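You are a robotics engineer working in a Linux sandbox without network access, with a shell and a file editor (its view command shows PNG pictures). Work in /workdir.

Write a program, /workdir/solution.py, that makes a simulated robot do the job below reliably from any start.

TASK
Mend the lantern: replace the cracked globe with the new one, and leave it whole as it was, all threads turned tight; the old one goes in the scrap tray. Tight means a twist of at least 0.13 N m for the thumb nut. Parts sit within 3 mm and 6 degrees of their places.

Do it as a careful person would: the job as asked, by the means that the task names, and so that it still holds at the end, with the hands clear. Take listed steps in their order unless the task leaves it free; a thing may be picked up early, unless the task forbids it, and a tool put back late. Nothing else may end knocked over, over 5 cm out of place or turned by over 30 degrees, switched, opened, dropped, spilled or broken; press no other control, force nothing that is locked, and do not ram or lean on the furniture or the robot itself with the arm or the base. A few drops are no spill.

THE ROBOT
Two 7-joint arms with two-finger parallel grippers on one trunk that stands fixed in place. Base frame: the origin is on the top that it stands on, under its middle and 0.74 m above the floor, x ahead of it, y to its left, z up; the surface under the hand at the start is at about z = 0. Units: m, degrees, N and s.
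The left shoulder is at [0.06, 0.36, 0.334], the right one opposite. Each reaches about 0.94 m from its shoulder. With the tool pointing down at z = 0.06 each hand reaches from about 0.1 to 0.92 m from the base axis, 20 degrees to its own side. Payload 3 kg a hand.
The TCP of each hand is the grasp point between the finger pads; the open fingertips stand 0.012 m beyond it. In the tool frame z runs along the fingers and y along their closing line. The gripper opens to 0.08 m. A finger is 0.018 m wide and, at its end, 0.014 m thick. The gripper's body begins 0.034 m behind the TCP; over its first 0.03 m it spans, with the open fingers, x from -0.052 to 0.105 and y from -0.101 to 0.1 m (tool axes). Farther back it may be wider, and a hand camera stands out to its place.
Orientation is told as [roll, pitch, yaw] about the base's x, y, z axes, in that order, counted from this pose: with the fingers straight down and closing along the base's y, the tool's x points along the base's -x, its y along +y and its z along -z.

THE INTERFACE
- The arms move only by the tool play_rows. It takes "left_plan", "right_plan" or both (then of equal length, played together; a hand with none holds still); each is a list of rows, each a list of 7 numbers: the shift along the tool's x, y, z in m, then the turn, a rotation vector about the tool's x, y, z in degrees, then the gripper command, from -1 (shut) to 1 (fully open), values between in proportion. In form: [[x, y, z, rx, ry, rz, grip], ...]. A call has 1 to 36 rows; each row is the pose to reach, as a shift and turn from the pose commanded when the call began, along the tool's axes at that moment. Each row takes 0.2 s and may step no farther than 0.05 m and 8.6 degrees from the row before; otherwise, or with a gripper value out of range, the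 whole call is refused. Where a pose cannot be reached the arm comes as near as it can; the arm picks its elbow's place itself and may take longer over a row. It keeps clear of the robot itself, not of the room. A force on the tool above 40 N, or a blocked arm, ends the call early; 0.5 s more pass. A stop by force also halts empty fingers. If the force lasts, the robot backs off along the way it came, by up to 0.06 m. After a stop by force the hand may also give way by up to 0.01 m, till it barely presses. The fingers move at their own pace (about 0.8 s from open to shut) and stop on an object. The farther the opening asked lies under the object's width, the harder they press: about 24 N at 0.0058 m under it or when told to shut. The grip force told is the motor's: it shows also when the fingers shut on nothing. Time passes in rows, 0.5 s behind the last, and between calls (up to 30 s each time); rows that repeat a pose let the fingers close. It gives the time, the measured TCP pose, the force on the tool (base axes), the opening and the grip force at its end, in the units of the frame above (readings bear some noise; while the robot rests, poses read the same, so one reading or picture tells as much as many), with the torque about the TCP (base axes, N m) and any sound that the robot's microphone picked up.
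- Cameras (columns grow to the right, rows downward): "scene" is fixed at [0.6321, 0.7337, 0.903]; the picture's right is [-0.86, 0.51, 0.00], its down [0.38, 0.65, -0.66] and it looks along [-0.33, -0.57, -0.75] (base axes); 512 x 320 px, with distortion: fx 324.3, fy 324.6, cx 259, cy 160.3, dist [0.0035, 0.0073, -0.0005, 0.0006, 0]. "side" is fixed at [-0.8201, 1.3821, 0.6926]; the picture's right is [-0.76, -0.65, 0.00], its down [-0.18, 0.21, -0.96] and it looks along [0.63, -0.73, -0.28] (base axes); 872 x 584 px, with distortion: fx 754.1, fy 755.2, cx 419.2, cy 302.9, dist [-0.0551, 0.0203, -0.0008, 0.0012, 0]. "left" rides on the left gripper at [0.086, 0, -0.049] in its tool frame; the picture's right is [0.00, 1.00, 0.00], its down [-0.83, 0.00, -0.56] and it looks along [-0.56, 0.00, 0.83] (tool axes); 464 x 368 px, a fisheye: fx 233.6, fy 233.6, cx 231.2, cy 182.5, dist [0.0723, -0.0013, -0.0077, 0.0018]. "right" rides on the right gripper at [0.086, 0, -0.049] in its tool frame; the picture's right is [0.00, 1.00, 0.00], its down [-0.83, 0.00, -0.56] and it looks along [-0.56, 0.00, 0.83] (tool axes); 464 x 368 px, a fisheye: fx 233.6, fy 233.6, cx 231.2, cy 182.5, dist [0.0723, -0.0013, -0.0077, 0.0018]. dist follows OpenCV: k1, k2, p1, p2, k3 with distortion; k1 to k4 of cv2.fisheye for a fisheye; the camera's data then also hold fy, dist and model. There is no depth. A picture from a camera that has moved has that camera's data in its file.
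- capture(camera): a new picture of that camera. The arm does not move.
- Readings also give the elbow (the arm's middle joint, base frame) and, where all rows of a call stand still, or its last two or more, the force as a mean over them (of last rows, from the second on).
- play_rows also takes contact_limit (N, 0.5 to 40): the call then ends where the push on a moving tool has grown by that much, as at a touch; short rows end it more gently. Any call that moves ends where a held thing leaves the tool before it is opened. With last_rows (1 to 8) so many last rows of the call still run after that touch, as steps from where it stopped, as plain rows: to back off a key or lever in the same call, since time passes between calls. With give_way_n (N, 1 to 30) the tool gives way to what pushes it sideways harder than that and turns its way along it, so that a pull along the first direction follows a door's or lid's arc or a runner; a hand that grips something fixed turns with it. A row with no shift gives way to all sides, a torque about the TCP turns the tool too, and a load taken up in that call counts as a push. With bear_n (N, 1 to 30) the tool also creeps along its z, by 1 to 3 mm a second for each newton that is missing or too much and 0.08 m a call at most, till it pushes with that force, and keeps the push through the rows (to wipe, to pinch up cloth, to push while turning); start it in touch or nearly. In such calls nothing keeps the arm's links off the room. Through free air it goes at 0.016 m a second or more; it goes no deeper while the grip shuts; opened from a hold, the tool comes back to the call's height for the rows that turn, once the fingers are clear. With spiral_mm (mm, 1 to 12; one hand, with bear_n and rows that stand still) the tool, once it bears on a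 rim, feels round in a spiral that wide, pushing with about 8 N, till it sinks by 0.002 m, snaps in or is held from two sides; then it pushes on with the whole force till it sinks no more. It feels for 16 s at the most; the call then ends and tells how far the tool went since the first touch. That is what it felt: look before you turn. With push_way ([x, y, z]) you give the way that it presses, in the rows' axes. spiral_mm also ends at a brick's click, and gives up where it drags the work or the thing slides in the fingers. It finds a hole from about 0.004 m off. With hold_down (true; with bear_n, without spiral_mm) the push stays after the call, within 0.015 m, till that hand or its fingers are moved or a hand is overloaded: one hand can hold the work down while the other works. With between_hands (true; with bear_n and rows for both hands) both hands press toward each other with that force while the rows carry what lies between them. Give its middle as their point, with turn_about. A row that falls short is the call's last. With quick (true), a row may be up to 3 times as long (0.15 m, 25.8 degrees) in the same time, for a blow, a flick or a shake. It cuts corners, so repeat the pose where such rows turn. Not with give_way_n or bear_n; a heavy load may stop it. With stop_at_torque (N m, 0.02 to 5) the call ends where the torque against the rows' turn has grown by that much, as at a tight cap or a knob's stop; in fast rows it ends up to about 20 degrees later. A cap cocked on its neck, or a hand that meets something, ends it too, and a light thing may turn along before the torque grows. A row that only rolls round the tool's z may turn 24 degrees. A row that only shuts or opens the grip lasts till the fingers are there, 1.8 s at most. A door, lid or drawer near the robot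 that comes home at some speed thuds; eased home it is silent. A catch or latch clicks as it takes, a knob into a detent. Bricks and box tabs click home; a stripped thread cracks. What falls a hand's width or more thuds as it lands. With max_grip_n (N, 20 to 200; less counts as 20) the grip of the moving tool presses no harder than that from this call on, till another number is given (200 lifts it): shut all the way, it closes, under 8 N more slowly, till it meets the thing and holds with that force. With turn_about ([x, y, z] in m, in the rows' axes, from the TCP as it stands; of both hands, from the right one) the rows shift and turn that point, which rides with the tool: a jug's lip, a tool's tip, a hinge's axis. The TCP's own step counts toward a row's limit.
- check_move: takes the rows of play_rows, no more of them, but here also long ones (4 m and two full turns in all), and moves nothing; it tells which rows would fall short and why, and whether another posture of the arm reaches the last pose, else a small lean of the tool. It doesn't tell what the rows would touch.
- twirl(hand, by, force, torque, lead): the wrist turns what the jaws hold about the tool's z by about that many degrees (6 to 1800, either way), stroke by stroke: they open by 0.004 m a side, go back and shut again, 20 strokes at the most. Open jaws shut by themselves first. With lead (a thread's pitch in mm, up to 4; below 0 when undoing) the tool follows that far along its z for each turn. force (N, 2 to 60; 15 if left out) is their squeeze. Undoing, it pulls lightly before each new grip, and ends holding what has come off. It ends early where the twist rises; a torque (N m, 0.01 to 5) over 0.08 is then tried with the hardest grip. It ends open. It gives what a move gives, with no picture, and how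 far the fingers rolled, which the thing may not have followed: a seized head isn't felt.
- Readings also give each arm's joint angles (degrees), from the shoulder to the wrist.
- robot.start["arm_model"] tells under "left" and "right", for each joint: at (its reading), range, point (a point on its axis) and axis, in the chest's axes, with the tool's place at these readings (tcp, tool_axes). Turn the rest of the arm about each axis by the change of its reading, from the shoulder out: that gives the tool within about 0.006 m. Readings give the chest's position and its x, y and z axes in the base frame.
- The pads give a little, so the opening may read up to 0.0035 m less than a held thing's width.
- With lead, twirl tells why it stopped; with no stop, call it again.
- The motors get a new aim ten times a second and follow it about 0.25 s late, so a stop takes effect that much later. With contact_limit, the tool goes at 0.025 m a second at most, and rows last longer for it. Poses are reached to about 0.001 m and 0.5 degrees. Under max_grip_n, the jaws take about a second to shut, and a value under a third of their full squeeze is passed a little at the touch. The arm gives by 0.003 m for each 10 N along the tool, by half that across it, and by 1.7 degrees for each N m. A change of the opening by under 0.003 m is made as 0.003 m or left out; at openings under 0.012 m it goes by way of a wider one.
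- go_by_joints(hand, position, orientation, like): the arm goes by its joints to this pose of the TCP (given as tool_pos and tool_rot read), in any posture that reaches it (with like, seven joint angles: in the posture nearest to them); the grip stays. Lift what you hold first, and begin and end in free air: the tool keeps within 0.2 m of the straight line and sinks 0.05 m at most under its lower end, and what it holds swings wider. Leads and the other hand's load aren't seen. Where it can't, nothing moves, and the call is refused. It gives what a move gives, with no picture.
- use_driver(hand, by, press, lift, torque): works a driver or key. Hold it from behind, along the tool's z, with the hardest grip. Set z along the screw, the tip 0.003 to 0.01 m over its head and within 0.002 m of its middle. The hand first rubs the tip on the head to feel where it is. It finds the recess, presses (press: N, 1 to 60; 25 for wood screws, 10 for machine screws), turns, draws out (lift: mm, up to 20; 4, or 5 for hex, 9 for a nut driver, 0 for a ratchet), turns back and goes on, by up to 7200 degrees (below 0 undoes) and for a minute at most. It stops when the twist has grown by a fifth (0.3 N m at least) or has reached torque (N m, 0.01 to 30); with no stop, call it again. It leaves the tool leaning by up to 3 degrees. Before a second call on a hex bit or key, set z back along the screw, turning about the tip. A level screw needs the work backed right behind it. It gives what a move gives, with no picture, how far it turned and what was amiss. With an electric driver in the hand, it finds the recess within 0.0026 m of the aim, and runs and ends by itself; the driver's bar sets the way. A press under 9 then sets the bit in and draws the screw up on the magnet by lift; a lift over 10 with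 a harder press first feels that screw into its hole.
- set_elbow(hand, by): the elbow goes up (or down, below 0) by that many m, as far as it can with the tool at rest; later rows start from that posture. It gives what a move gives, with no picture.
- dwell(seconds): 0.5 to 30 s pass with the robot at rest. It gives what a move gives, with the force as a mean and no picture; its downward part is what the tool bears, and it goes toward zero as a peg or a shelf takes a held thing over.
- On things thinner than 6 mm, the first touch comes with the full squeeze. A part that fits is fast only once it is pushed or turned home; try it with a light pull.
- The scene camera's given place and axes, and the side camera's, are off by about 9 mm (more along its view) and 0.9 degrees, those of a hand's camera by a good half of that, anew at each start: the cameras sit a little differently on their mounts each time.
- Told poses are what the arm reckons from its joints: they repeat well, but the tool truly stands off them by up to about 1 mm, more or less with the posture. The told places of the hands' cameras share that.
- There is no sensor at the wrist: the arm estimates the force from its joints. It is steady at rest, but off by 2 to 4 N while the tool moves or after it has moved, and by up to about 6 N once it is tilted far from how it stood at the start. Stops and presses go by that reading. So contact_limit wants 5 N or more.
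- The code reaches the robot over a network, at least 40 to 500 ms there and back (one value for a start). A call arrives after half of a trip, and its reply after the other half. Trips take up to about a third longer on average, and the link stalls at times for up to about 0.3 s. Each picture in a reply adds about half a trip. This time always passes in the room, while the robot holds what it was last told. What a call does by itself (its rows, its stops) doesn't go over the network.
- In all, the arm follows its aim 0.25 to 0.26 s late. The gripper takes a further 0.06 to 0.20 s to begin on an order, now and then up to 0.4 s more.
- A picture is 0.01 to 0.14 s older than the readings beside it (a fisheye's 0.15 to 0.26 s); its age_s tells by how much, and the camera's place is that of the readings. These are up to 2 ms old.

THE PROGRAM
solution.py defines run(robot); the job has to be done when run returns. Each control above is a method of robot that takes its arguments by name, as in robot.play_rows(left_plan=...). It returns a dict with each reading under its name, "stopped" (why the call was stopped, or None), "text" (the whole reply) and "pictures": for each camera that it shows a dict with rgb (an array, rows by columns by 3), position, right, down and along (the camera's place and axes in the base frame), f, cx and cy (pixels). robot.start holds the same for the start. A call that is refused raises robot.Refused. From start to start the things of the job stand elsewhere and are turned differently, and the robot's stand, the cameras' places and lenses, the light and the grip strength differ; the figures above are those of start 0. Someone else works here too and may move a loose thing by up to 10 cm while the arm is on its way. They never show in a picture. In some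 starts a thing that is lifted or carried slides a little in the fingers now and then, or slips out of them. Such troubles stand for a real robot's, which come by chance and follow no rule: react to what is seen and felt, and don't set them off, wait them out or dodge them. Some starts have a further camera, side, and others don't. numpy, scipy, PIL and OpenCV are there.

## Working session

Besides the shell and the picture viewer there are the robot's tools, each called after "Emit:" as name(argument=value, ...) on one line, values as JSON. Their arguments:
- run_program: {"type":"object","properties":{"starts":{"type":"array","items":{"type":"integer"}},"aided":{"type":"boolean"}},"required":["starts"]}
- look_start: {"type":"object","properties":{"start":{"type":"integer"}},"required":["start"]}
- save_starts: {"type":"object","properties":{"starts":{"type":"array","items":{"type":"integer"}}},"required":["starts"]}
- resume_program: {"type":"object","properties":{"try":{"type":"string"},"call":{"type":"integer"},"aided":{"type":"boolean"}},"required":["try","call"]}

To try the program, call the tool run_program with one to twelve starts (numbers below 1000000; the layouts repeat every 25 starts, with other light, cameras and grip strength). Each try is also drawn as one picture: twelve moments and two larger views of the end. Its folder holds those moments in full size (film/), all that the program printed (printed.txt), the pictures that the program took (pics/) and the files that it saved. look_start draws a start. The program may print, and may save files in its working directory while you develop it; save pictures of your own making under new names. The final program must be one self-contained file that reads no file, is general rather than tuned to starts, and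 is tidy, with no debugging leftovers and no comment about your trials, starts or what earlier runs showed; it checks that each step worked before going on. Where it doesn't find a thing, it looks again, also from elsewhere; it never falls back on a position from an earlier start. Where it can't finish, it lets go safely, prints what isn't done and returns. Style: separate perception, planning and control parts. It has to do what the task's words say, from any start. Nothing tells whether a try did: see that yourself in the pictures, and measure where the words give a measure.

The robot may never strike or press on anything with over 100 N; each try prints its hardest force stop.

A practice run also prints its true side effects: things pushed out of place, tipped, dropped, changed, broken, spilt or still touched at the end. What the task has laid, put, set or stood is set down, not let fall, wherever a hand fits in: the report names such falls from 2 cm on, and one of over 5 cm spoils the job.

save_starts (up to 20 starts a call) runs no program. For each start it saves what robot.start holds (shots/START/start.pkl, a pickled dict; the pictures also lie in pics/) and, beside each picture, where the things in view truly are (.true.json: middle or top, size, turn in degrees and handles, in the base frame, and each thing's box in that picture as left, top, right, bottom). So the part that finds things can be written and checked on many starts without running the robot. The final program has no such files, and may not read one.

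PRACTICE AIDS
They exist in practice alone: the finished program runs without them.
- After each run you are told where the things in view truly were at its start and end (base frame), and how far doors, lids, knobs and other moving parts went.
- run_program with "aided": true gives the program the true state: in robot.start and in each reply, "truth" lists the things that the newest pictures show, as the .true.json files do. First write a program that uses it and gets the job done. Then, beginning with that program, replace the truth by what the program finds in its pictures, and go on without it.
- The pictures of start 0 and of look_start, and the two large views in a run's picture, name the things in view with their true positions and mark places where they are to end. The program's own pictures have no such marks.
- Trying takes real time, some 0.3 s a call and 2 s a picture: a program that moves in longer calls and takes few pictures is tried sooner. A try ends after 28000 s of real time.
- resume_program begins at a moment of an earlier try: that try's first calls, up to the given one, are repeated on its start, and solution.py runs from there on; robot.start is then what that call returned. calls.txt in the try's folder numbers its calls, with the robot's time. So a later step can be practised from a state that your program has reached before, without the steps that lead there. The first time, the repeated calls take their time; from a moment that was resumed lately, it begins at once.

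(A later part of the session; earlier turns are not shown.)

```bash
cd /workdir && cat src/00_head.py src/10_things.py src/20_kinematics.py src/29_map.py
```

```text
"""Mend the lantern: take it apart, change the globe, scrap the old one, put it together again.

The file has five parts: what is known of the things, the arms' kinematics, perception,
planning and control. The job itself is at the end. Units are m, degrees, N and s.
"""
import time
from copy import copy
from dataclasses import dataclass, replace

import cv2
import numpy as np
from scipy import ndimage
from scipy.spatial.transform import Rotation

HANDS = ('left', 'right')
UP = np.array([0., 0., 1.])


class Trouble(Exception):
    """A step did not work out."""


# ---------------------------------------------------------------- the things

@dataclass(frozen=True)
class Grasp:
    tilt: float        # of the fingers from straight down
    height: float      # of the TCP over the part's foot
    short: float = 0.  # how far the TCP stays short of the part's axis


@dataclass(frozen=True, eq=False)
class Part:
    name: str
    radius: float
    height: float
    seat: float = 0.        # height of its foot in the lantern
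    width: float = 0.       # between the pads
    fit: Grasp = None       # the grasp that passes it over the rod
    loose: tuple = ()       # grasps that serve away from the rod


TRAY_FLOOR = 0.004
PITCH = 1.25    # of the thread, in mm
THREAD = 2160.  # the turn from the thread's start to the nut's seat
NUT = Part('thumb nut', 0.016, 0.020, 0.176, 0.031, Grasp(0, 0.0155), (Grasp(0, 0.0155),))
HOOD = Part('hood', 0.046, 0.036, 0.140, 0.0355, Grasp(0, 0.032), (Grasp(0, 0.032),))
GUARD = Part('guard', 0.0375, 0.097, 0.052, 0.0253, Grasp(75, 0.101, 0.002), (Grasp(0, 0.104),))
REFLECTOR = Part('reflector', 0.029, 0.021, 0.115, 0.0215, Grasp(75, 0.023, 0.002), (Grasp(0, 0.023),))
NEW_GLOBE = Part('new globe', 0.028, 0.070, 0.052, 0.0555, Grasp(75, 0.053, 0.003),
                 (Grasp(0, 0.057), Grasp(20, 0.057), Grasp(40, 0.057, 0.002), Grasp(-25, 0.057)))
OLD_GLOBE = replace(NEW_GLOBE, name='cracked globe')
LANTERN = Part('lantern', 0.05, 0.06)
ROD = Part('rod', 0.006, 0.19)
TRAY = Part('tray', 0.088, 0.035)


# ---------------------------------------------------------------- kinematics

# The left arm is the mirror image of the right one, so one chain serves for both.
MIRROR = {'left': np.array([1., -1., 1.]), 'right': np.array([1., 1., 1.])}
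ARM_FOOT = np.array([0.06, -0.36, 0.])
LINKS = ((0, 0.334, 0), (0, 0, -1), (0, 0.316, 1), (0.0825, 0, 1),
         (-0.0825, 0.384, -1), (0, 0, 1), (0.088, 0, 1), (0, 0.207, 0))   # length, offset, twist
JOINT_SIGN = np.array([1., 1., 1., -1., 1., -1., 1.])
JOINT_ZERO = np.array([0., 0., 0., 0., 0., 180., 45.])
JOINT_MIN = np.array([-164., -99., -164., 6., -164., -33., -209.])
JOINT_MAX = np.array([164., 99., 164., 174., 164., 179., 119.])
REST = np.array([-90., -10., 0., 110., 0., 85., 0.])
FINGERS_DOWN = np.diag([-1., 1., -1.])

# Balls that cover the arm: link, place in the link's frame, radius. Link 7 is the tool.
BALLS = np.array(
    [(0, 0, 0, -0.17, .065), (0, 0, 0, -0.11, .062), (0, 0, -0.03, -0.04, .06), (0, 0, -0.075, 0, .062),
     (1, 0, 0, 0.075, .062), (1, 0, 0, 0.02, .06), (1, 0, -0.06, 0.03, .06), (1, 0, -0.12, 0, .06),
     (1, 0, -0.17, 0, .06), (2, 0, 0, -0.11, .06), (2, 0, 0, -0.06, .06), (2, 0.04, 0.03, -0.02, .055),
     (2, 0.0825, 0.06, 0, .058), (2, 0.0825, 0.02, 0, .056), (3, 0, 0, 0.06, .058), (3, 0, 0, 0.02, .056),
     (3, -0.04, 0.03, 0.03, .055), (3, -0.0825, 0.06, 0, .058), (3, -0.0825, 0.11, 0, .058),
     (4, 0, 0, -0.23, .058), (4, 0, 0.03, -0.19, .05), (4, 0, 0.06, -0.15, .042), (4, 0, 0.08, -0.10, .038),
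     (4, 0, 0.085, -0.055, .042), (4, 0, 0.082, 0, .054), (4, 0, 0.03, 0, .052), (5, 0, 0, 0.003, .054),
     (5, 0.045, 0, 0, .047), (5, 0.088, 0.042, 0, .05), (5, 0.088, -0.01, 0, .05),
     (6, 0, 0, 0.075, .05), (6, 0.045, 0.045, 0.085, .03), (6, 0.06, 0.06, 0.085, .022)]
    + [(7, 0, y, z, .034) for y in (-0.071, -0.036, 0, 0.036, 0.071) for z in (-0.064, -0.09)]
    + [(7, 0.086, 0, -0.056, .024), (7, 0.05, 0, -0.08, .018), (7, -0.036, 0, -0.062, .024)]
    + [(7, 0, y, z, r) for s in (-1, 1) for y, z, r in ((s * 0.047, 0.002, .013), (s * 0.062, -0.02, .016))])
BALL_LINK = BALLS[:, 0].astype(int)
BALL_RADIUS = BALLS[:, 4]


def level(heading):
    """The level unit vector with this heading."""
    a = np.radians(heading)
    return np.stack([np.cos(a), np.sin(a), np.zeros_like(a)], -1)


def wrapped(angle):
    return (angle + 180) % 360 - 180


def tool_axes(heading, tilt):
    """The tool with its fingers tilted toward the heading and its camera on the upper, far side."""
    ahead, t = level(heading), np.radians(tilt)[..., None]
    x, z = np.cos(t) * ahead + np.sin(t) * UP, np.sin(t) * ahead - np.cos(t) * UP
    return np.stack([x, np.cross(z, x), z], -1)


def link_frames(joints):
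    """Origins (n, 8, 3) and axes (n, 8, 3, 3) of the right arm's links and tool."""
    angles = np.radians(np.atleast_2d(joints) * JOINT_SIGN + JOINT_ZERO)
    angles = np.column_stack([angles, np.full(len(angles), np.radians(135.))])
    cos, sin = np.cos(angles)[:, :, None], np.sin(angles)[:, :, None]
    origins, axes = np.empty((len(angles), 8, 3)), np.empty((len(angles), 8, 3, 3))
    origin, (x, y, z) = ARM_FOOT, np.eye(3)
    for i, (length, offset, twist) in enumerate(LINKS):
        if twist:
            y, z = twist * z, -twist * y
        origin = origin + length * x + offset * z
        x, y = cos[:, i] * x + sin[:, i] * y, cos[:, i] * y - sin[:, i] * x
        origins[:, i], axes[:, i, :, 0], axes[:, i, :, 1], axes[:, i, :, 2] = origin, x, y, z
    return origins, axes


def tool_pose(hand, joints):
    """The TCP and the tool's axes in one posture."""
    origins, axes = link_frames(joints)
    m = MIRROR[hand]
    return origins[0, 7] * m, axes[0, 7] * np.outer(m, m)


def arm_balls(hand, joints):
    """The middles of the balls that cover the arm (n, k, 3), and the TCP (n, 3)."""
    origins, axes = link_frames(joints)
    balls = [origins[:, i, None] + (axes[:, i] @ BALLS[BALL_LINK == i, 1:4].T).transpose(0, 2, 1) for i in range(8)]
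    return np.concatenate(balls, 1) * MIRROR[hand], origins[:, 7] * MIRROR[hand]


def solve_ik(hand, joints, position, axes, rounds):
    """Steps of least joint motion toward tool poses, as the arm itself takes them.

    Gives the postures, what they miss the poses by, and how freely the tool can move there.
    """
    m = MIRROR[hand]
    position, axes = position * m, axes * np.outer(m, m)
    for left in range(rounds, -1, -1):
        origins, frames = link_frames(joints)
        twist = np.cross(frames[:, 7], axes, axis=-2).sum(-1) / 2
        error = np.concatenate([position - origins[:, 7], 0.3 * twist], 1)
        spin = frames[:, :7, :, 2] * JOINT_SIGN[:, None]
        jacobian = np.concatenate([np.cross(spin, origins[:, 7:] - origins[:, :7]), 0.3 * spin], 2)
        gram = jacobian.transpose(0, 2, 1) @ jacobian
        if not left:
            miss = np.linalg.norm(position - origins[:, 7], axis=1) + 0.1 * np.linalg.norm(frames[:, 7] - axes, axis=(1, 2))
            return joints, miss, np.sqrt(np.abs(np.linalg.det(gram))) / 0.027
        step = np.degrees(jacobian @ np.linalg.solve(gram + 2e-5 * np.eye(6), error[:, :, None]))[:, :, 0]
        step *= np.minimum(1, 30 / (1e-9 + np.abs(step).max(1)))[:, None]
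        joints = np.clip(joints + step, JOINT_MIN, JOINT_MAX)


def joint_room(joints):
    """How far the joints are from their nearest limit."""
    return np.minimum(joints - JOINT_MIN, JOINT_MAX - joints).min(-1)


MAP_CORNER = np.array([-0.3, -0.9])
MAP_CELL = 0.01
MAP_SHAPE = (121, 181)


def map_points():
    """The places of the table map's cells."""
    return np.moveaxis(np.indices(MAP_SHAPE), 0, -1) * MAP_CELL + MAP_CORNER


def map_lookup(values, points):
    index = np.moveaxis((points[..., :2] - MAP_CORNER) / MAP_CELL, -1, 0)
    return ndimage.map_coordinates(values, index, order=1, mode='nearest')
```

```bash
cd /workdir && cat src/40_planning.py
```

```text
# ---------------------------------------------------------------- planning

SPACE_CORNER = np.array([-0.5, -1.1, -0.02])
SPACE_CELL = 0.02
SPACE_SHAPE = (76, 111, 60)
# The trunk as rounded blocks: back, front, middle (of |y|), half width, rounding, top.
TRUNK = ((-0.005, -0.005, 0, 0, 0.053, 0.08), (-0.095, 0.06, 0, 0.026, 0.008, 0.102),
         (-0.07, 0.06, 0.36, 0.075, 0.02, 0.025), (-0.025, 0.06, 0.36, 0, 0.08, 0.04),
         (-0.02, 0.06, 0.36, 0, 0.068, 0.10), (0.05, 0.06, 0.36, 0, 0.06, 0.2))
LOOK_RISE = 0.06        # a look pose lies so far above the grasp
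LOOK_BACK = 0.04        # and, for tilted fingers, so far behind it
ENTRY_HEIGHT = 0.24     # no joint move ends lower than this
OVER_ROD = 0.212        # height of a part's foot while it is carried over the lantern
OVER_TABLE = 0.055      # and while it is carried over the table or the tray
ROOM = 0.012            # least clearance of a planned move
JOINT_ROOM = 7.
LEAST_FREEDOM = 0.004
LEAST_SWING = 50.       # of the hand over the nut
ANY_TURN = np.arange(-180., 181., 15)


def other(hand):
    return HANDS[hand == 'left']


def trunk_distance(points):
    """Distance of points from the camera pole and the arms' feet."""
    x, y, z = np.moveaxis(points, -1, 0)
    distance = np.hypot(x + 0.02 + 0.17 * np.maximum(z - 0.1, 0), y) - 0.026
    for back, front, middle, half_width, rounding, top in TRUNK:
        across = np.hypot(x - np.clip(x, back, front), np.maximum(np.abs(np.abs(y) - middle) - half_width, 0)) - rounding
        distance = np.minimum(distance, np.hypot(np.maximum(across, 0), np.maximum(z - top, 0)))
    return distance


def ball_gaps(a, a_radii, b, b_radii):
    """The least gap between two sets of balls, for each of n postures."""
    a, b = a.astype(np.float32), b.astype(np.float32)
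    squares = (a * a).sum(-1)[:, :, None] + (b * b).sum(-1)[:, None] - 2 * a @ b.transpose(0, 2, 1)
    return (np.sqrt(np.abs(squares)) - np.float32(a_radii[:, None] + b_radii)).min((1, 2))


class World:
    """What stands on the table: the clutter as a height map, the things as upright cylinders."""

    def __init__(self, heights):
        self.feet = {}
        self.heights = heights
        cells = np.moveaxis(np.indices(SPACE_SHAPE), 0, -1) * SPACE_CELL + SPACE_CORNER
        self.field = trunk_distance(cells)
        for top in np.unique(heights[heights > 0]):
            across = map_lookup(ndimage.distance_transform_edt(heights < top) * MAP_CELL, cells[:, :, 0])
            self.field = np.minimum(self.field, np.hypot(across[..., None], np.maximum(cells[..., 2] - top, 0)) - 0.01)

    def changed(self, feet):
        """The same world with these things elsewhere, or gone (None)."""
        world = copy(self)
        world.feet = {thing: foot for thing, foot in (self.feet | feet).items() if foot is not None}
        return world

    def distance(self, points):
        """Distance of points from the clutter and the trunk."""
        index = np.moveaxis((points - SPACE_CORNER) / SPACE_CELL, -1, 0)
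        return ndimage.map_coordinates(self.field, index, order=1, mode='nearest')

    def way_out(self, part):
        """The small first step that frees a part which stands close to something fixed."""
        foot = self.feet[part]
        if LANTERN in self.things_at(foot):
            return np.zeros(3)
        steps = np.concatenate([length * level(np.arange(0., 360., 30)) for length in np.arange(0, 0.031, 0.005)])
        room = self.distance(foot + steps + 0.07 * UP) - part.radius
        step = steps[np.argmax(np.minimum(room, ROOM + 0.003) - 0.1 * np.linalg.norm(steps, axis=1))]
        return step + 0.005 * UP * step.any()

    def things_at(self, point):
        """The things that stand on this spot, one on top of the other."""
        return [thing for thing, foot in self.feet.items() if np.hypot(*(foot - point)[:2]) < 0.02]

    def riders(self, part):
        """The things that go along when the part is lifted, itself included."""
        stack = self.things_at(self.feet[part])
        return [part] + [REFLECTOR] * (part in (OLD_GLOBE, NEW_GLOBE) and REFLECTOR in stack)

    def clearance(self, hand, joints, idle=REST, skip=(), load=None):
        """The least room round the arm in each posture.

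        idle is the other arm's posture, skip lists things to leave out, load is (part, grasp) of what is held.
        """
        balls, tcp = arm_balls(hand, joints)
        moving, radii = balls[:, 4:], BALL_RADIUS[4:]
        links, wrist, shoulder = (BALL_LINK > 0) & (BALL_LINK < 7), slice(23, None), slice(0, 9)
        rooms = [(self.distance(moving) - radii).min(1),
                 (balls[:, links, 2] - BALL_RADIUS[links]).min(1),
                 ball_gaps(balls[:, wrist], BALL_RADIUS[wrist], balls[:, shoulder], BALL_RADIUS[shoulder]) - 0.005,
                 ball_gaps(moving, radii, arm_balls(other(hand), idle)[0], BALL_RADIUS) - 0.005]
        if load:
            part, grasp = load
            rooms += [self.distance(tcp + (rise - grasp.height) * UP) - part.radius for rise in (0.01, part.height)]
        for thing, foot in self.feet.items():
            if thing not in skip:
                top = foot[2] + thing.height
                across = np.maximum(np.linalg.norm(moving[..., :2] - foot[:2], axis=-1) - thing.radius, 0)
                rooms.append((np.hypot(across, np.maximum(moving[..., 2] - top, 0)) - radii).min(1))
                if load:
                    across = np.linalg.norm(tcp[:, :2] - foot[:2], axis=-1) - thing.radius - part.radius
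                    rooms.append(np.where(tcp[:, 2] - grasp.height - top > ROOM, 1, across))
        return np.min(rooms, 0)

    def free_spots(self, part, lanes=()):
        """Places on the table where the part can stand, clear of all else and of the lanes (rows of x, y, z, radius)."""
        spots = map_points()[::3, ::3].reshape(-1, 2)
        spots = np.column_stack([spots, np.zeros(len(spots))])
        free = (self.distance(spots + 0.02 * UP) > part.radius + 0.03) & (spots[:, 0] > 0.05)
        for thing, foot in self.feet.items():
            if thing is not part:
                free &= np.linalg.norm(spots[:, :2] - foot[:2], axis=1) > thing.radius + part.radius + 0.04
        spots = spots[free]
        for x, y, z, radius in lanes:
            if z - radius < part.height + 2 * ROOM:
                spots = spots[np.hypot(spots[:, 0] - x, spots[:, 1] - y) > radius + part.radius + 2 * ROOM]
        return spots


def grasp_point(foot, heading, grasp):
    """Where the TCP is while it holds a part that stands here."""
    return foot + grasp.height * UP - grasp.short * level(heading)


def look_point(foot, heading, grasp):
    """Where the TCP is for a look at a part that it is to take, or has let go."""
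    return grasp_point(foot, heading, grasp) + LOOK_RISE * UP - LOOK_BACK * grasp.tilt / 75 * level(heading)


def entry_point(point):
    """The point in free air above this one."""
    return point + np.maximum(ENTRY_HEIGHT - point[..., 2:], 0) * UP


class Ways:
    """Many ways for one arm to do a move, followed side by side. Those that fail drop out.

    slack scales the margins that a way has to keep.
    """

    def __init__(self, world, hand, tilt, slack=1., **columns):
        self.world, self.hand, self.tilt, self.slack = world, hand, tilt, slack
        count = len(columns['joints'])
        self.columns = dict(room=np.ones(count), joint_room=np.full(count, 90.), freedom=np.ones(count)) | columns

    def __len__(self):
        return len(self.columns['joints'])

    def __getitem__(self, name):
        return self.columns[name]

    def take(self, index=slice(None), **columns):
        """Some of the ways, with new columns."""
        kept = {name: column[index] for name, column in self.columns.items()}
        return Ways(self.world, self.hand, self.tilt, self.slack, **kept | columns)

    def arrive(self, point, heading, rounds, **check):
        """The ways that get to these poses from where they are."""
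        joints, miss, freedom = solve_ik(self.hand, self['joints'], point, tool_axes(heading, self.tilt), rounds)
        ways = self.take(joints=joints, point=point, heading=heading, freedom=np.minimum(self['freedom'], freedom),
                         joint_room=np.minimum(self['joint_room'], joint_room(joints)))
        ways = ways.take((miss < 0.002) & (ways['joint_room'] > JOINT_ROOM * self.slack)
                         & (ways['freedom'] > LEAST_FREEDOM * self.slack))
        if len(ways):
            ways = ways.take(room=np.minimum(ways['room'], self.world.clearance(self.hand, ways['joints'], **check)))
        return ways.take(ways['room'] > ROOM * self.slack)

    def follow(self, point, turn=0., **check):
        """The ways that get along a straight line to these points while they turn about the upright."""
        ways = self.take(shift=point - self['point'], spin=turn + np.zeros(len(self)))
        steps = int(max(np.linalg.norm(ways['shift'], axis=1).max(initial=0) / 0.035,
                        np.abs(ways['spin']).max(initial=0) / 12)) + 1
        for _ in range(steps):
            if len(ways):
                ways = ways.arrive(ways['point'] + ways['shift'] / steps, ways['heading'] + ways['spin'] / steps, 2, **check)
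        return ways

    def with_swing(self, **check):
        """The ways in which the hand has room to roll to and fro, with how far it can go each way."""
        reach = []
        for sense in (-1, 1):
            free, angle = np.ones(len(self), bool), np.zeros(len(self))
            for step in range(10, 101, 10):
                joints = self['joints'] + sense * step * np.eye(7)[6]
                if free.any():
                    free &= (joint_room(joints) > JOINT_ROOM) & (self.world.clearance(self.hand, joints, **check) > ROOM / 2)
                angle[free] = step
            reach.append(sense * angle)
        ways = self.take(swing=np.column_stack(reach), hindrance=(200 - reach[1] + reach[0]) / 50)
        return ways.take(reach[1] - reach[0] >= LEAST_SWING * self.slack)

    def merit(self):
        return (np.minimum(self['room'], 0.035) / 0.01 + np.minimum(self['joint_room'], 25) / 12
                + np.minimum(self['freedom'], 0.02) / 0.01 - self.columns.get('hindrance', 0))

    def best(self, count, cost=0.):
        return self.take(np.argsort(cost - self.merit())[:count])


@dataclass
class Transfer:
    """How a part gets from where it is to its goal."""
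    hand: str
    grasp: Grasp
    entry: np.ndarray     # the posture in which it begins
    heading: float        # of the fingers at the grasp
    lift: float           # height of the part's foot on the way
    goal: np.ndarray
    turn: float           # of the part on the way
    lanes: np.ndarray     # the room that the arm takes at both ends
    merit: float


class Planner:
    """Finds ways to move parts. slack scales the margins that they have to keep."""

    def __init__(self, world, random, slack=1.):
        self.world, self.random, self.slack = world, random, slack

    def postures(self, hand, points, headings, tilt, tries, **check):
        """Postures that put the tool at one of the points, with the heading that belongs to it."""
        points, headings = np.repeat(points, tries, 0), np.repeat(headings, tries).astype(float)
        seeds = self.random.uniform([-120, -60, -120, 60, -140, 20, -170], [120, 80, 120, 165, 140, 150, 80],
                                    (len(headings), 7))
        ways = Ways(self.world, hand, tilt, self.slack, joints=seeds).arrive(points, headings, 25, **check)
        return ways.take(np.unique(np.round(ways['joints'] / 12), axis=0, return_index=True)[1])

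    def pick_ways(self, hand, part, grasp):
        """Ways to come down on the part and take hold of it."""
        foot = self.world.feet[part]
        there = self.world.things_at(foot)
        headings = np.arange(0., 360., 7.5 if grasp.tilt > 45 else 15)
        ways = self.postures(hand, grasp_point(foot, headings, grasp), headings, grasp.tilt, 40, skip=there)
        if part is NUT and LANTERN in there:
            ways = ways.with_swing(skip=there)
        ways = ways.take(held=ways['joints'], first=ways['heading'])
        ways = ways.follow(look_point(foot, ways['heading'], grasp), skip=there)
        ways = ways.follow(entry_point(ways['point']), skip=there)
        return ways.take(entry=ways['joints'], joints=ways['held'], point=grasp_point(foot, ways['heading'], grasp))

    def carry_ways(self, ways, part, grasp, goals, turns, count):
        """Ways on from a hold of the part: up, across to one of the goals, down and away."""
        foot = self.world.feet[part]
        there, beneath = self.world.things_at(foot), self.world.things_at(goals[0])
        carried = self.world.riders(part)
        lifts = np.array([OVER_ROD] if LANTERN in there + beneath else [OVER_TABLE, OVER_ROD])
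        which, goal, turn, lift = np.indices((len(ways), len(goals), len(turns), len(lifts))).reshape(4, -1)
        effort = np.linalg.norm(goals[goal, :2] - foot[:2], axis=1) / 0.12 + np.abs(turns[turn]) / 120 + lift / 2
        chosen = np.argsort(effort + 1.5 * np.log(self.random.exponential(size=len(effort))))[:count]
        ways = ways.take(which[chosen], goal=goals[goal[chosen]], turn=turns[turn[chosen]],
                         lift=lifts[lift[chosen]], effort=effort[chosen])
        load, at_goal = (part, grasp), beneath + carried
        way_out = self.world.way_out(part)
        ways = ways.follow(ways['point'] + way_out, skip=there)
        ways = ways.follow(ways['point'] + (ways['lift'][:, None] - foot[2] - way_out[2]) * UP, skip=there, load=load)
        over_goal = ways['goal'] + (ways['lift'] - ways['goal'][:, 2])[:, None] * UP
        ways = ways.follow(grasp_point(over_goal, ways['heading'] + ways['turn'], grasp), ways['turn'],
                           skip=carried, load=load)
        ways = ways.follow(grasp_point(ways['goal'], ways['heading'], grasp), skip=at_goal, load=load)
        if part is NUT and LANTERN in beneath:
            ways = ways.with_swing(skip=at_goal)
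        ways = ways.take(placed=ways['joints'])
        ways = ways.follow(look_point(ways['goal'], ways['heading'], grasp), skip=at_goal)
        return ways.follow(entry_point(ways['point']), skip=at_goal)

    def all_ways(self, part, grasps, goals, turns=ANY_TURN):
        """For each grasp and hand that can take the part to one of the goals, the ways to do so."""
        for grasp in grasps if len(goals) else ():
            for hand in HANDS:
                ways = self.pick_ways(hand, part, grasp)
                if len(ways):
                    ways = self.carry_ways(ways.best(80), part, grasp, np.array(goals), np.array(turns, float), 1500)
                if len(ways):
                    yield grasp, ways

    def transfer(self, part, grasps, goals, postures, turns=ANY_TURN):
        """The best way to take the part to one of the goals, or None. postures tells how the arms stand now."""
        plans = []
        for grasp, ways in self.all_ways(part, grasps, goals, turns):
            cost = ways['effort'] + np.abs(ways['entry'] - postures[ways.hand]).max(1) / 150
            way = {name: column[0] for name, column in ways.best(1, cost).columns.items()}
            balls = arm_balls(ways.hand, np.array([way['held'], way['placed']]))[0]
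            lanes = np.concatenate([balls, np.tile(BALL_RADIUS[:, None], (2, 1, 1))], 2).reshape(-1, 4)
            plans.append(Transfer(ways.hand, grasp, way['entry'], way['first'], way['lift'], way['goal'], way['turn'],
                                  lanes, (ways.merit() - cost).max() - abs(grasp.tilt) / 40))
        return max(plans, key=lambda plan: plan.merit, default=None)

    def spots_in_reach(self, part, grasps, goal, spots):
        """Those of the spots from which the part could be taken to the goal."""
        planner = Planner(self.world.changed({part: goal}), self.random, self.slack)
        found = [ways['goal'][ways.merit() > ways.merit().max() - 2] for _, ways in planner.all_ways(part, grasps, spots)]
        return np.unique(np.concatenate(found), axis=0) if found else spots[:0]

    def share_out_table(self, postures):
        """A spot for each part, such that none is in the way when another goes on or off the lantern.

        The new globe keeps its place if it can.
        """
        lantern, place = self.world.feet[LANTERN], self.world.feet[NEW_GLOBE]
        for keep_place, slack in ((True, 1), (False, 1), (True, 0.5), (False, 0.5), (True, 0.5), (False, 0.5)):
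            world = self.world.changed({part: None for part in self.world.feet if part.fit})
            planner, lanes, spots = Planner(world, self.random, slack), [(*place, NEW_GLOBE.radius + 0.03)], {}
            for part in (NEW_GLOBE, OLD_GLOBE, GUARD, HOOD, NUT):
                choices = [world.free_spots(part, lanes)]
                if part is NEW_GLOBE:
                    choices = [place[None] if keep_place else planner.spots_in_reach(part, part.loose, place, choices[0])]
                if part is OLD_GLOBE:
                    tray = world.feet[TRAY] + TRAY_FLOOR * UP
                    choices.insert(0, planner.spots_in_reach(part, part.loose, tray, choices[0]))
                world.feet[part] = lantern + part.seat * UP
                plan = next(filter(None, (planner.transfer(part, [part.fit], goals, postures) for goals in choices)), None)
                if plan is None:
                    break
                spots[part] = world.feet[part] = plan.goal
                lanes += list(plan.lanes)
            else:
                return spots
        return {}

    def route(self, hand, start, goal, **check):
        """Postures that lead from start to goal, straight in the joints from each to the next; or None."""
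        ends = np.array([start, goal])
        margin = min(0.03, 0.8 * self.world.clearance(hand, ends, **check).min())
        floor = min(NUT.seat + NUT.height, arm_balls(hand, ends)[0][:, 9:, 2].min() - 0.02)

        def clear(a, b):
            a, b = np.broadcast_arrays(a, b)
            good = np.ones(len(a), bool)
            for share in self.random.permutation(np.linspace(0, 1, int(np.abs(a - b).max(initial=0) / 3) + 2)):
                if good.any():
                    joints = (a + share * (b - a))[good]
                    good[good] = ((self.world.clearance(hand, joints, **check) > margin)
                                  & (arm_balls(hand, joints)[0][:, 9:, 2].min(1) > floor))
            return good

        if clear(ends[:1], goal)[0]:
            return [goal]
        for spread in (15, 30, 45, 60, 60, 90, 90):
            vias = start + self.random.uniform(0, 1, (200, 1)) * (goal - start) + self.random.normal(0, spread, (200, 7))
            vias = np.clip(vias, JOINT_MIN + 15, JOINT_MAX - 15)
            tcp = arm_balls(hand, vias)[1]
            vias = vias[(tcp[:, 2] < 0.8) & (tcp[:, 0] > -0.1)]
            first, second = vias[clear(start, vias)], vias[clear(vias, goal)]
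            pairs = np.array([(a, b) for a in first for b in second]).reshape(-1, 2, 7)
            length = np.linalg.norm(np.diff(pairs, axis=1, prepend=ends[None, :1].repeat(len(pairs), 0),
                                            append=ends[None, 1:].repeat(len(pairs), 0)), axis=2).sum(1)
            pairs = pairs[np.argsort(length)[:150]]
            for a, b in pairs[clear(pairs[:, 0], pairs[:, 1])][:1]:
                return [a, b, goal]
        return None
```

```bash
cd /workdir && cat src/50_control.py src/60_job.py
```

```text
# ---------------------------------------------------------------- control

class Arm:
    """One arm of the robot: its readings, and moves in the base frame."""

    def __init__(self, robot, hand):
        self.robot, self.hand = robot, hand
        self.grip, self.tilt = 1., 0.
        self.read(robot.start)
        self.aim = self.point, self.axes

    def read(self, reply):
        self.point = np.array(reply[self.hand + '_tool_pos'])
        self.axes = Rotation.from_euler('xyz', reply[self.hand + '_tool_rot'], degrees=True).as_matrix() @ FINGERS_DOWN
        self.joints = np.array(reply[self.hand + '_joint angles'])
        self.force = np.array(reply[self.hand + '_contact_force'])
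        self.torque = np.array(reply[self.hand + '_torque'])
        self.opening = reply[self.hand + '_opening']
        self.stopped = reply.get('stopped')

    @property
    def heading(self):
        return np.degrees(np.arctan2(self.aim[1][0, 1], -self.aim[1][1, 1]))

    def call(self, control, aim=None, **arguments):
        """Use one of the robot's controls. aim is the pose that it should end at, if that is known."""
        try:
            reply = getattr(self.robot, control)(**arguments)
        except self.robot.Refused as refusal:
            raise Trouble(f'{control} was refused: {refusal}') from None
        self.read(reply)
        arrived = aim and not self.stopped and np.linalg.norm(aim[0] - self.point) < 0.006
        self.aim = aim if arrived else (self.point, self.axes)
        return reply

    def play(self, poses, **options):
        """Go through these poses, one a row. Tells whether all were played."""
        for first in range(0, len(poses), 36):
            (origin, axes), some = self.aim, poses[first:first + 36]
            rows = [[*(axes.T @ (point - origin)), *Rotation.from_matrix(axes.T @ turned).as_rotvec(degrees=True), self.grip]
                    for point, turned in some]
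            self.call('play_rows', some[-1], **{self.hand + '_plan': np.round(rows, 6).tolist()}, **options)
            if self.stopped:
                return False
        return True

    def line(self, point, turn=0., step=0.03):
        """Poses along a straight line to the point, while the tool turns about the upright and gets to its tilt."""
        origin, axes = self.aim
        lean = Rotation.from_matrix(tool_axes(self.heading, self.tilt) @ axes.T)
        count = int(max(np.linalg.norm(point - origin) / step, (abs(turn) + np.degrees(lean.magnitude())) / 8)) + 1
        return [(origin + share * (point - origin),
                 (Rotation.from_euler('z', share * turn, degrees=True) * lean ** share).as_matrix() @ axes)
                for share in np.arange(1, count + 1) / count]

    def move(self, point, turn=0., step=0.03):
        """Move through free air."""
        if not self.play(self.line(point, turn, step)) or np.linalg.norm(self.point - point) > 0.006:
            raise Trouble(f'the {self.hand} hand did not get there: {self.stopped}')

    def feel(self, point, step, limit):
        """Move slowly till a touch. Tells whether the point was reached."""
        return self.play(self.line(point, step=step), contact_limit=limit)

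    def settle(self, point):
        """Take out what the joints' friction leaves between the aim and the tool."""
        for _ in range(2):
            if np.linalg.norm(point - self.point) > 0.0005:
                self.play(self.line(self.aim[0] + point - self.point))

        letting_go = self.grip == -1 and opening > 0
        self.grip = float(np.clip(opening / 0.04 - 1, -1, 1))
        self.play([self.aim])
        if letting_go:
            self.aim = self.point, self.aim[1]

    def go(self, postures):
        """Go through these postures by the joints, in steps so short that the arm keeps to the straight way."""
        for start, goal in zip([self.joints] + postures, postures):
            count = int(np.ceil(np.abs(goal - start).max() / 40 - 0.02))
            for share in np.arange(1, count + 1) / max(count, 1):
                joints = start + share * (goal - start)
                point, axes = tool_pose(self.hand, joints)
                angles = Rotation.from_matrix(axes @ FINGERS_DOWN).as_euler('xyz', degrees=True)
                self.call('go_by_joints', (point, axes), hand=self.hand, position=point.tolist(),
                          orientation=angles.tolist(), like=joints.tolist())
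                astray = np.linalg.norm(np.subtract(*arm_balls(self.hand, [joints, self.joints])[0][:, 9:]), axis=1).max()
                if self.stopped or astray > 0.06:
                    raise Trouble(f'the {self.hand} arm did not get to its posture: {self.stopped}')
        self.tilt = np.degrees(np.arctan2(self.aim[1][2, 0], -self.aim[1][2, 2]))

    def twirl(self, by, **options):
        """One stroke on the nut, clockwise for by > 0. Gives how far the fingers rolled."""
        reply = self.call('twirl', hand=self.hand, by=float(by), force=20, lead=PITCH * np.sign(by), **options)
        self.grip = -1. if self.opening < NUT.width + 0.004 else self.opening / 0.04 - 1
        return abs(reply['fingers rolled'])

    def capture(self):
        """A picture from the hand's camera, taken once the arm is at rest."""
        time.sleep(0.3)
        return self.robot.capture(camera=self.hand)['pictures'][self.hand]


# ---------------------------------------------------------------- the job

OPEN = 0.08
TIGHT = 0.17    # N m; the least twist that counts, with a margin
CAMERA = np.array([0.086, 0., -0.049])
# Survey views of the right hand, mirrored for the left: the camera's place, the hand's heading.
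SURVEY = (((0.38, -0.45, 0.56), 180.), ((0.60, -0.28, 0.56), 90.), ((0.32, -0.12, 0.56), 150.), ((0.28, 0.10, 0.54), 100.))


class Moved(Trouble):
    """A thing is not where the plan took it to be."""


class Job:
    def __init__(self, robot, sight):
        self.arms = {hand: Arm(robot, hand) for hand in HANDS}
        self.sight = sight
        self.random = np.random.default_rng(0)
        unknown = np.all([np.linalg.norm(map_points() - (ARM_FOOT * m)[:2], axis=-1) > 0.19 for m in MIRROR.values()], 0)
        self.world = World(0.28 * unknown)
        self.spots = {}
        self.turned = {GUARD: 0., HOOD: 0.}

    def planner(self, slack=1.):
        return Planner(self.world, self.random, slack)

    def postures(self):
        return {hand: arm.joints for hand, arm in self.arms.items()}

    def present(self, arm, slack):
        """The arm as it stands, as the one way to go on from."""
        return Ways(self.world, arm.hand, arm.tilt, slack, joints=arm.joints[None], point=arm.aim[0][None],
                    heading=np.array([arm.heading]))

    # Moves that keep clear of what is known

    def by_joints(self, arm, goal):
        route = self.planner().route(arm.hand, arm.joints, goal, idle=self.arms[other(arm.hand)].joints)
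        if route is None:
            raise Trouble(f'there is no way for the {arm.hand} arm')
        arm.go(route)

    def travel(self, arm, goal):
        """Put the other arm out of the way and take this one to a posture."""
        idle = self.arms[other(arm.hand)]
        if np.linalg.norm(idle.point - tool_pose(idle.hand, REST)[0]) > 0.03:
            self.by_joints(idle, REST)
        self.by_joints(arm, goal)

    def glide(self, arm, point, turn=0., step=0.03, **check):
        """Move the tool along a straight line."""
        if not len(self.present(arm, 0.1).follow(point[None], turn, **check)):
            raise Trouble(f'the way of the {arm.hand} hand is not free')
        arm.move(point, turn, step)

    # Looking

    def survey(self):
        pictures = []
        for arm in self.arms.values():
            arm.move(np.append(arm.point[:2], 0.48))
        for hand in ('right', 'left'):
            arm = self.arms[hand]
            for place, heading in SURVEY:
                heading *= MIRROR[hand][1]
                point = place * MIRROR[hand] - tool_axes(heading, 34.) @ CAMERA
                ways = self.planner().postures(hand, [point], [heading], 34., 200)
                if len(ways):
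                    self.travel(arm, ways.best(1, np.abs(ways['joints'] - arm.joints).max(1) / 40)['joints'][0])
                    pictures.append(self.sight.look(arm, 'survey'))
        heights, feet = self.sight.survey(pictures)
        self.world = World(heights)
        self.world.feet = feet | {part: feet[LANTERN] + part.seat * UP
                                  for part in (ROD, OLD_GLOBE, REFLECTOR, GUARD, HOOD, NUT)}

    def check_place(self, arm, thing, tag):
        """Look at a thing, with all that stands on the same spot, and correct its place."""
        feet = self.world.feet
        stack = self.world.things_at(feet[thing])
        shift = self.sight.find(self.sight.look(arm, tag), {part: feet[part] for part in stack})
        if shift is None:
            raise Trouble(f'the {thing.name} is not to be seen')
        for part in stack:
            feet[part] = feet[part] + shift
        if np.linalg.norm(shift) > 0.02:
            raise Moved(f'the {thing.name} has been moved')

    # Taking and placing

    def take(self, part, plan):
        arm, grasp, feet = self.arms[plan.hand], plan.grasp, self.world.feet
        there = self.world.things_at(feet[part])
        self.travel(arm, plan.entry)
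        if arm.opening < OPEN - 0.003:
            arm.set_grip(OPEN)
        if arm.point[2] > look_point(feet[part], plan.heading, grasp)[2] + 0.03:
            self.check_place(arm, part, 'entry')
            self.glide(arm, look_point(feet[part], plan.heading, grasp), skip=there)
        self.check_place(arm, part, 'look')
        point = grasp_point(feet[part], plan.heading, grasp)
        self.glide(arm, point + 0.4 * (look_point(feet[part], plan.heading, grasp) - point), skip=there)
        if not arm.feel(point, 0.005, 12):
            raise Trouble(f'the fingers met something on their way to the {part.name}')
        arm.settle(point)
        arm.set_grip(0)
        if abs(arm.opening - part.width) > 0.003:
            raise Trouble(f'the fingers did not get the {part.name}')

    def way_on(self, arm, part, grasp, goals, turns):
        """The best way on for a hand that has hold of the part."""
        for slack in (1, 0.5, 0.25):
            ways = self.planner(slack).carry_ways(self.present(arm, slack), part, grasp, np.array(goals), np.array(turns), 500)
            if len(ways):
                return {name: column[0] for name, column in ways.best(1, ways['effort']).columns.items()}
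        raise Trouble(f'there is no way on for the {part.name}')

    def carry(self, arm, part, grasp, way):
        """Lift the part and take it over its goal. Gives the things in the hand, with their heights over its foot."""
        feet, load = self.world.feet, (part, grasp)
        foot, there = feet[part], self.world.things_at(feet[part])
        carried = {thing: feet[thing][2] - foot[2] for thing in self.world.riders(part)}
        way_out = self.world.way_out(part)
        if way_out.any():
            self.glide(arm, arm.aim[0] + way_out, step=0.01, skip=there)
        if LANTERN in there and not arm.feel(arm.aim[0] + 0.015 * UP, 0.005, 10):
            raise Trouble(f'the {part.name} does not come off')
        self.glide(arm, np.append(arm.aim[0][:2], way['lift'] + grasp.height), step=0.02, skip=there, load=load)
        for thing in carried:
            del feet[thing]
        over_goal = np.append(way['goal'][:2], way['lift'])
        self.glide(arm, grasp_point(over_goal, arm.heading + way['turn'], grasp), way['turn'], load=load)
        return carried

    def holding_point(self, arm, part, grasp, goal):
        """Where the TCP has to be for the part in the hand to stand on the goal."""
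        foot = self.sight.held(self.sight.look(arm, 'held'), part, arm.point - grasp_point(0, arm.heading, grasp))
        if foot is None:
            raise Trouble(f'the {part.name} is not in the hand')
        return goal + arm.point - foot

    def set_down(self, arm, part, grasp, goal):
        point = self.holding_point(arm, part, grasp, goal)
        self.glide(arm, point + 0.012 * UP, skip=self.world.things_at(goal), load=(part, grasp))
        arm.feel(point - 0.001 * UP, 0.002, 8)

    def put_on(self, arm, part, grasp, goal):
        point = self.holding_point(arm, part, grasp, goal)
        check = dict(skip=self.world.things_at(goal))
        self.glide(arm, np.append(point[:2], arm.aim[0][2]), **check)
        meets = {NUT: 0.19, HOOD: 0.183, GUARD: 0.106, REFLECTOR: 0.19, NEW_GLOBE: 0.062}[part] - part.seat
        if part in (GUARD, NEW_GLOBE):
            arm.feel(point + (meets + 0.004) * UP, 0.005, 10)
        else:
            self.glide(arm, point + (meets + 0.004) * UP, step=0.01, **check)
        arm.settle(point + (meets + 0.004) * UP)
        self.sight.look(arm, 'meet')
        end = point + (0.007 * UP if part is NUT else 0)
        for attempt in range(4):
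            drop = arm.aim[0][2] - end[2]
            aim = np.append(arm.aim[0][:2], end[2])
            if drop > 0.02:
                arm.feel(arm.aim[0] - 0.012 * UP, 0.002, 12) and arm.feel(aim + 0.006 * UP, 0.005, 12) and arm.feel(aim - 0.001 * UP, 0.002, 8)
            else:
                arm.feel(aim - 0.001 * UP, 0.002, 8)
            print('   put', part.name, attempt, round(1000 * (arm.point[2] - end[2]), 1), (arm.stopped or '')[:60])
            if arm.point[2] - end[2] < 0.002:
                return
            arm.play([arm.aim] * 3, bear_n=7, spiral_mm=5, push_way=(arm.aim[1].T @ -UP).tolist())
        raise Trouble(f'the {part.name} does not go on')

    def leave(self, arm, part, grasp):
        """Let go of a part, see that it stands where it should, and go up."""
        there = self.world.things_at(self.world.feet[part])
        arm.set_grip(OPEN)
        self.glide(arm, look_point(self.world.feet[part], arm.heading, grasp), skip=there)
        self.check_place(arm, part, 'left')
        self.glide(arm, entry_point(arm.aim[0]), skip=there)

    def transfer(self, part, plan, turns):
        arm = self.arms[plan.hand]
        self.take(part, plan)
        if part is NUT and LANTERN in self.world.things_at(self.world.feet[NUT]):
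            self.unscrew(arm)
        way = self.way_on(arm, part, plan.grasp, [plan.goal], turns)
        carried = self.carry(arm, part, plan.grasp, way)
        on_lantern = LANTERN in self.world.things_at(way['goal'])
        (self.put_on if on_lantern else self.set_down)(arm, part, plan.grasp, way['goal'])
        self.world.feet.update({thing: way['goal'] + rise * UP for thing, rise in carried.items()})
        if part in self.turned:
            self.turned[part] += way['turn']
        if part is NUT and on_lantern:
            self.screw_on(arm)
        self.leave(arm, part, plan.grasp)

    def move_part(self, part, grasps, goals, turns=ANY_TURN):
        """Take a part to one of the goals. Tells whether there was a way."""
        for slack in (1, 0.5):
            plan = self.planner(slack).transfer(part, grasps, goals, self.postures(), turns)
            if plan:
                self.transfer(part, plan, turns)
                return True
        return False

    # The thread

    def swing(self, arm):
        """The headings between which the hand can roll over the nut."""
        check, ends = dict(skip=self.world.things_at(self.world.feet[LANTERN])), []
        for step in (-10, 10):
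            ways, end = self.present(arm, 0.3), arm.heading
            for _ in range(9):
                ways = ways.follow(ways['point'], step, **check)
                if not len(ways) or not JOINT_MIN[6] + 20 < ways['joints'][0, 6] < JOINT_MAX[6] - 20:
                    break
                end += step
            ends.append(end)
        if ends[1] - ends[0] < 20:
            raise Trouble('there is no room to turn the thumb nut')
        return ends

    def wind_up(self, arm, point, swing, turn):
        """Bring the open hand to a heading from which it can make this turn over the nut."""
        middle = sum(swing) / 2
        heading = middle + wrapped(arm.heading - middle)
        fits = swing[0] - 2 <= heading + turn <= swing[1] + 2
        arm.move(point, 0. if fits else swing[int(turn < 0)] - heading)
        arm.settle(point)

    def pressed_stroke(self, arm, point, swing, turn):
        """Turn the nut while pressing on it, so that the lantern stays put. Gives the twist left at the end."""
        self.wind_up(arm, point, swing, turn)
        arm.set_grip(0)
        if abs(arm.opening - NUT.width) > 0.003:
            raise Trouble('the fingers did not get the thumb nut')
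        arm.play(arm.line(arm.aim[0] - 0.003 * UP))
        arm.play(arm.line(arm.aim[0] - 0.001 * UP, turn))
        twist = arm.torque[2]
        arm.set_grip(NUT.width + 0.016)
        print('      stroke', turn, round((arm.torque[2] - twist) * np.sign(turn), 2), arm.point)
        return (arm.torque[2] - twist) * np.sign(turn)

    def unscrew(self, arm):
        point, swing = grasp_point(self.world.feet[NUT], 0., NUT.fit), self.swing(arm)
        arm.set_grip(NUT.width + 0.016)
        turned, easy = 0., 0
        for _ in range(150):
            if easy < 2:
                easy = easy + 1 if self.pressed_stroke(arm, point, swing, 20) < 0.05 else 0
                continue
            self.wind_up(arm, point + turned / 360 * PITCH / 1000 * UP, swing, swing[1] - swing[0])
            turned += arm.twirl(swing[0] - swing[1])
            if arm.grip < -0.9:
                self.world.feet[NUT] = arm.point - NUT.fit.height * UP
                print('   off after', turned, arm.point, swing)
                return
            if arm.stopped:
                print('   ', arm.stopped)
                easy = 0
            if turned > 1.5 * THREAD:
                break
        raise Trouble('the thumb nut does not come off')

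    def screw_on(self, arm):
        """Run the nut down till shortly before its seat, then feel for the seat and tighten in short strokes."""
        point, swing = grasp_point(self.world.feet[NUT], 0., NUT.fit), self.swing(arm)
        arm.set_grip(NUT.width + 0.016)
        left = THREAD
        while left > 150:
            by = min(swing[1] - swing[0], left - 140)
            self.wind_up(arm, point + left / 360 * PITCH / 1000 * UP, swing, -by)
            left -= max(arm.twirl(by), 10)
            if arm.stopped:
                print('   ', left, arm.stopped)
        for _ in range(60):
            twists = [self.pressed_stroke(arm, point, swing, -18)]
            while 0.07 < max(twists) and len(twists) < 9:
                twists.append(self.pressed_stroke(arm, point, swing, -8))
                if len(twists) > 3 and max(twists[1:]) > TIGHT:
                    return
                if len(twists) > 2 and max(twists[1:]) < 0.05:
                    break
        raise Trouble('the thumb nut does not get tight')

    # The steps

    def on_lantern(self, part):
        return part in self.world.things_at(self.world.feet[LANTERN])

    def stage(self, part, grasps, goal):
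        """Move a part to a spot from which it can be taken to the goal."""
        for slack in (1, 0.5):
            spots = self.planner(slack).spots_in_reach(part, grasps, goal, self.world.free_spots(part))
            if self.move_part(part, part.loose, spots):
                return
        raise Trouble(f'there is no way to move the {part.name}')

    def take_off(self, part):
        if not (self.move_part(part, [part.fit], [self.spots[part]])
                or self.move_part(part, [part.fit], self.world.free_spots(part))):
            self.stage(NEW_GLOBE, [NEW_GLOBE.fit], self.world.feet[LANTERN] + NEW_GLOBE.seat * UP)

    def fit(self, part):
        goal = self.world.feet[LANTERN] + part.seat * UP
        turns = ANY_TURN
        if part in self.turned:
            turns = turns[(turns + self.turned[part]) % (90 if part is GUARD else 30) == 0]
        if not (self.move_part(part, [part.fit], [goal], turns) or self.move_part(part, [part.fit], [goal])):
            self.stage(part, [part.fit], goal)

    def scrap(self):
        goal = self.world.feet[TRAY] + TRAY_FLOOR * UP
        if not self.move_part(OLD_GLOBE, OLD_GLOBE.loose, [goal]):
            self.stage(OLD_GLOBE, OLD_GLOBE.loose, goal)

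    def next_step(self):
        """What is to be done next, in words and as a function; None when all is done."""
        if self.on_lantern(OLD_GLOBE):
            part = next(part for part in (NUT, HOOD, GUARD, OLD_GLOBE) if self.on_lantern(part))
            return f'take off the {part.name}', lambda: self.take_off(part)
        for part in (NEW_GLOBE, REFLECTOR, OLD_GLOBE, GUARD, HOOD, NUT):
            if part is OLD_GLOBE:
                if TRAY not in self.world.things_at(self.world.feet[part]):
                    return 'put the cracked globe in the tray', self.scrap
            elif not self.on_lantern(part):
                return f'put on the {part.name}', lambda: self.fit(part)
        return None

    def run(self):
        self.survey()
        self.spots = self.planner().share_out_table(self.postures())
        for _ in range(25):
            step = self.next_step()
            if step is None:
                break
            print(step[0])
            try:
                step[1]()
            except Moved as trouble:
                print('   ', trouble)
                for arm in self.arms.values():
                    arm.move(entry_point(arm.aim[0]))
        for arm in self.arms.values():
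            self.by_joints(arm, REST)
```

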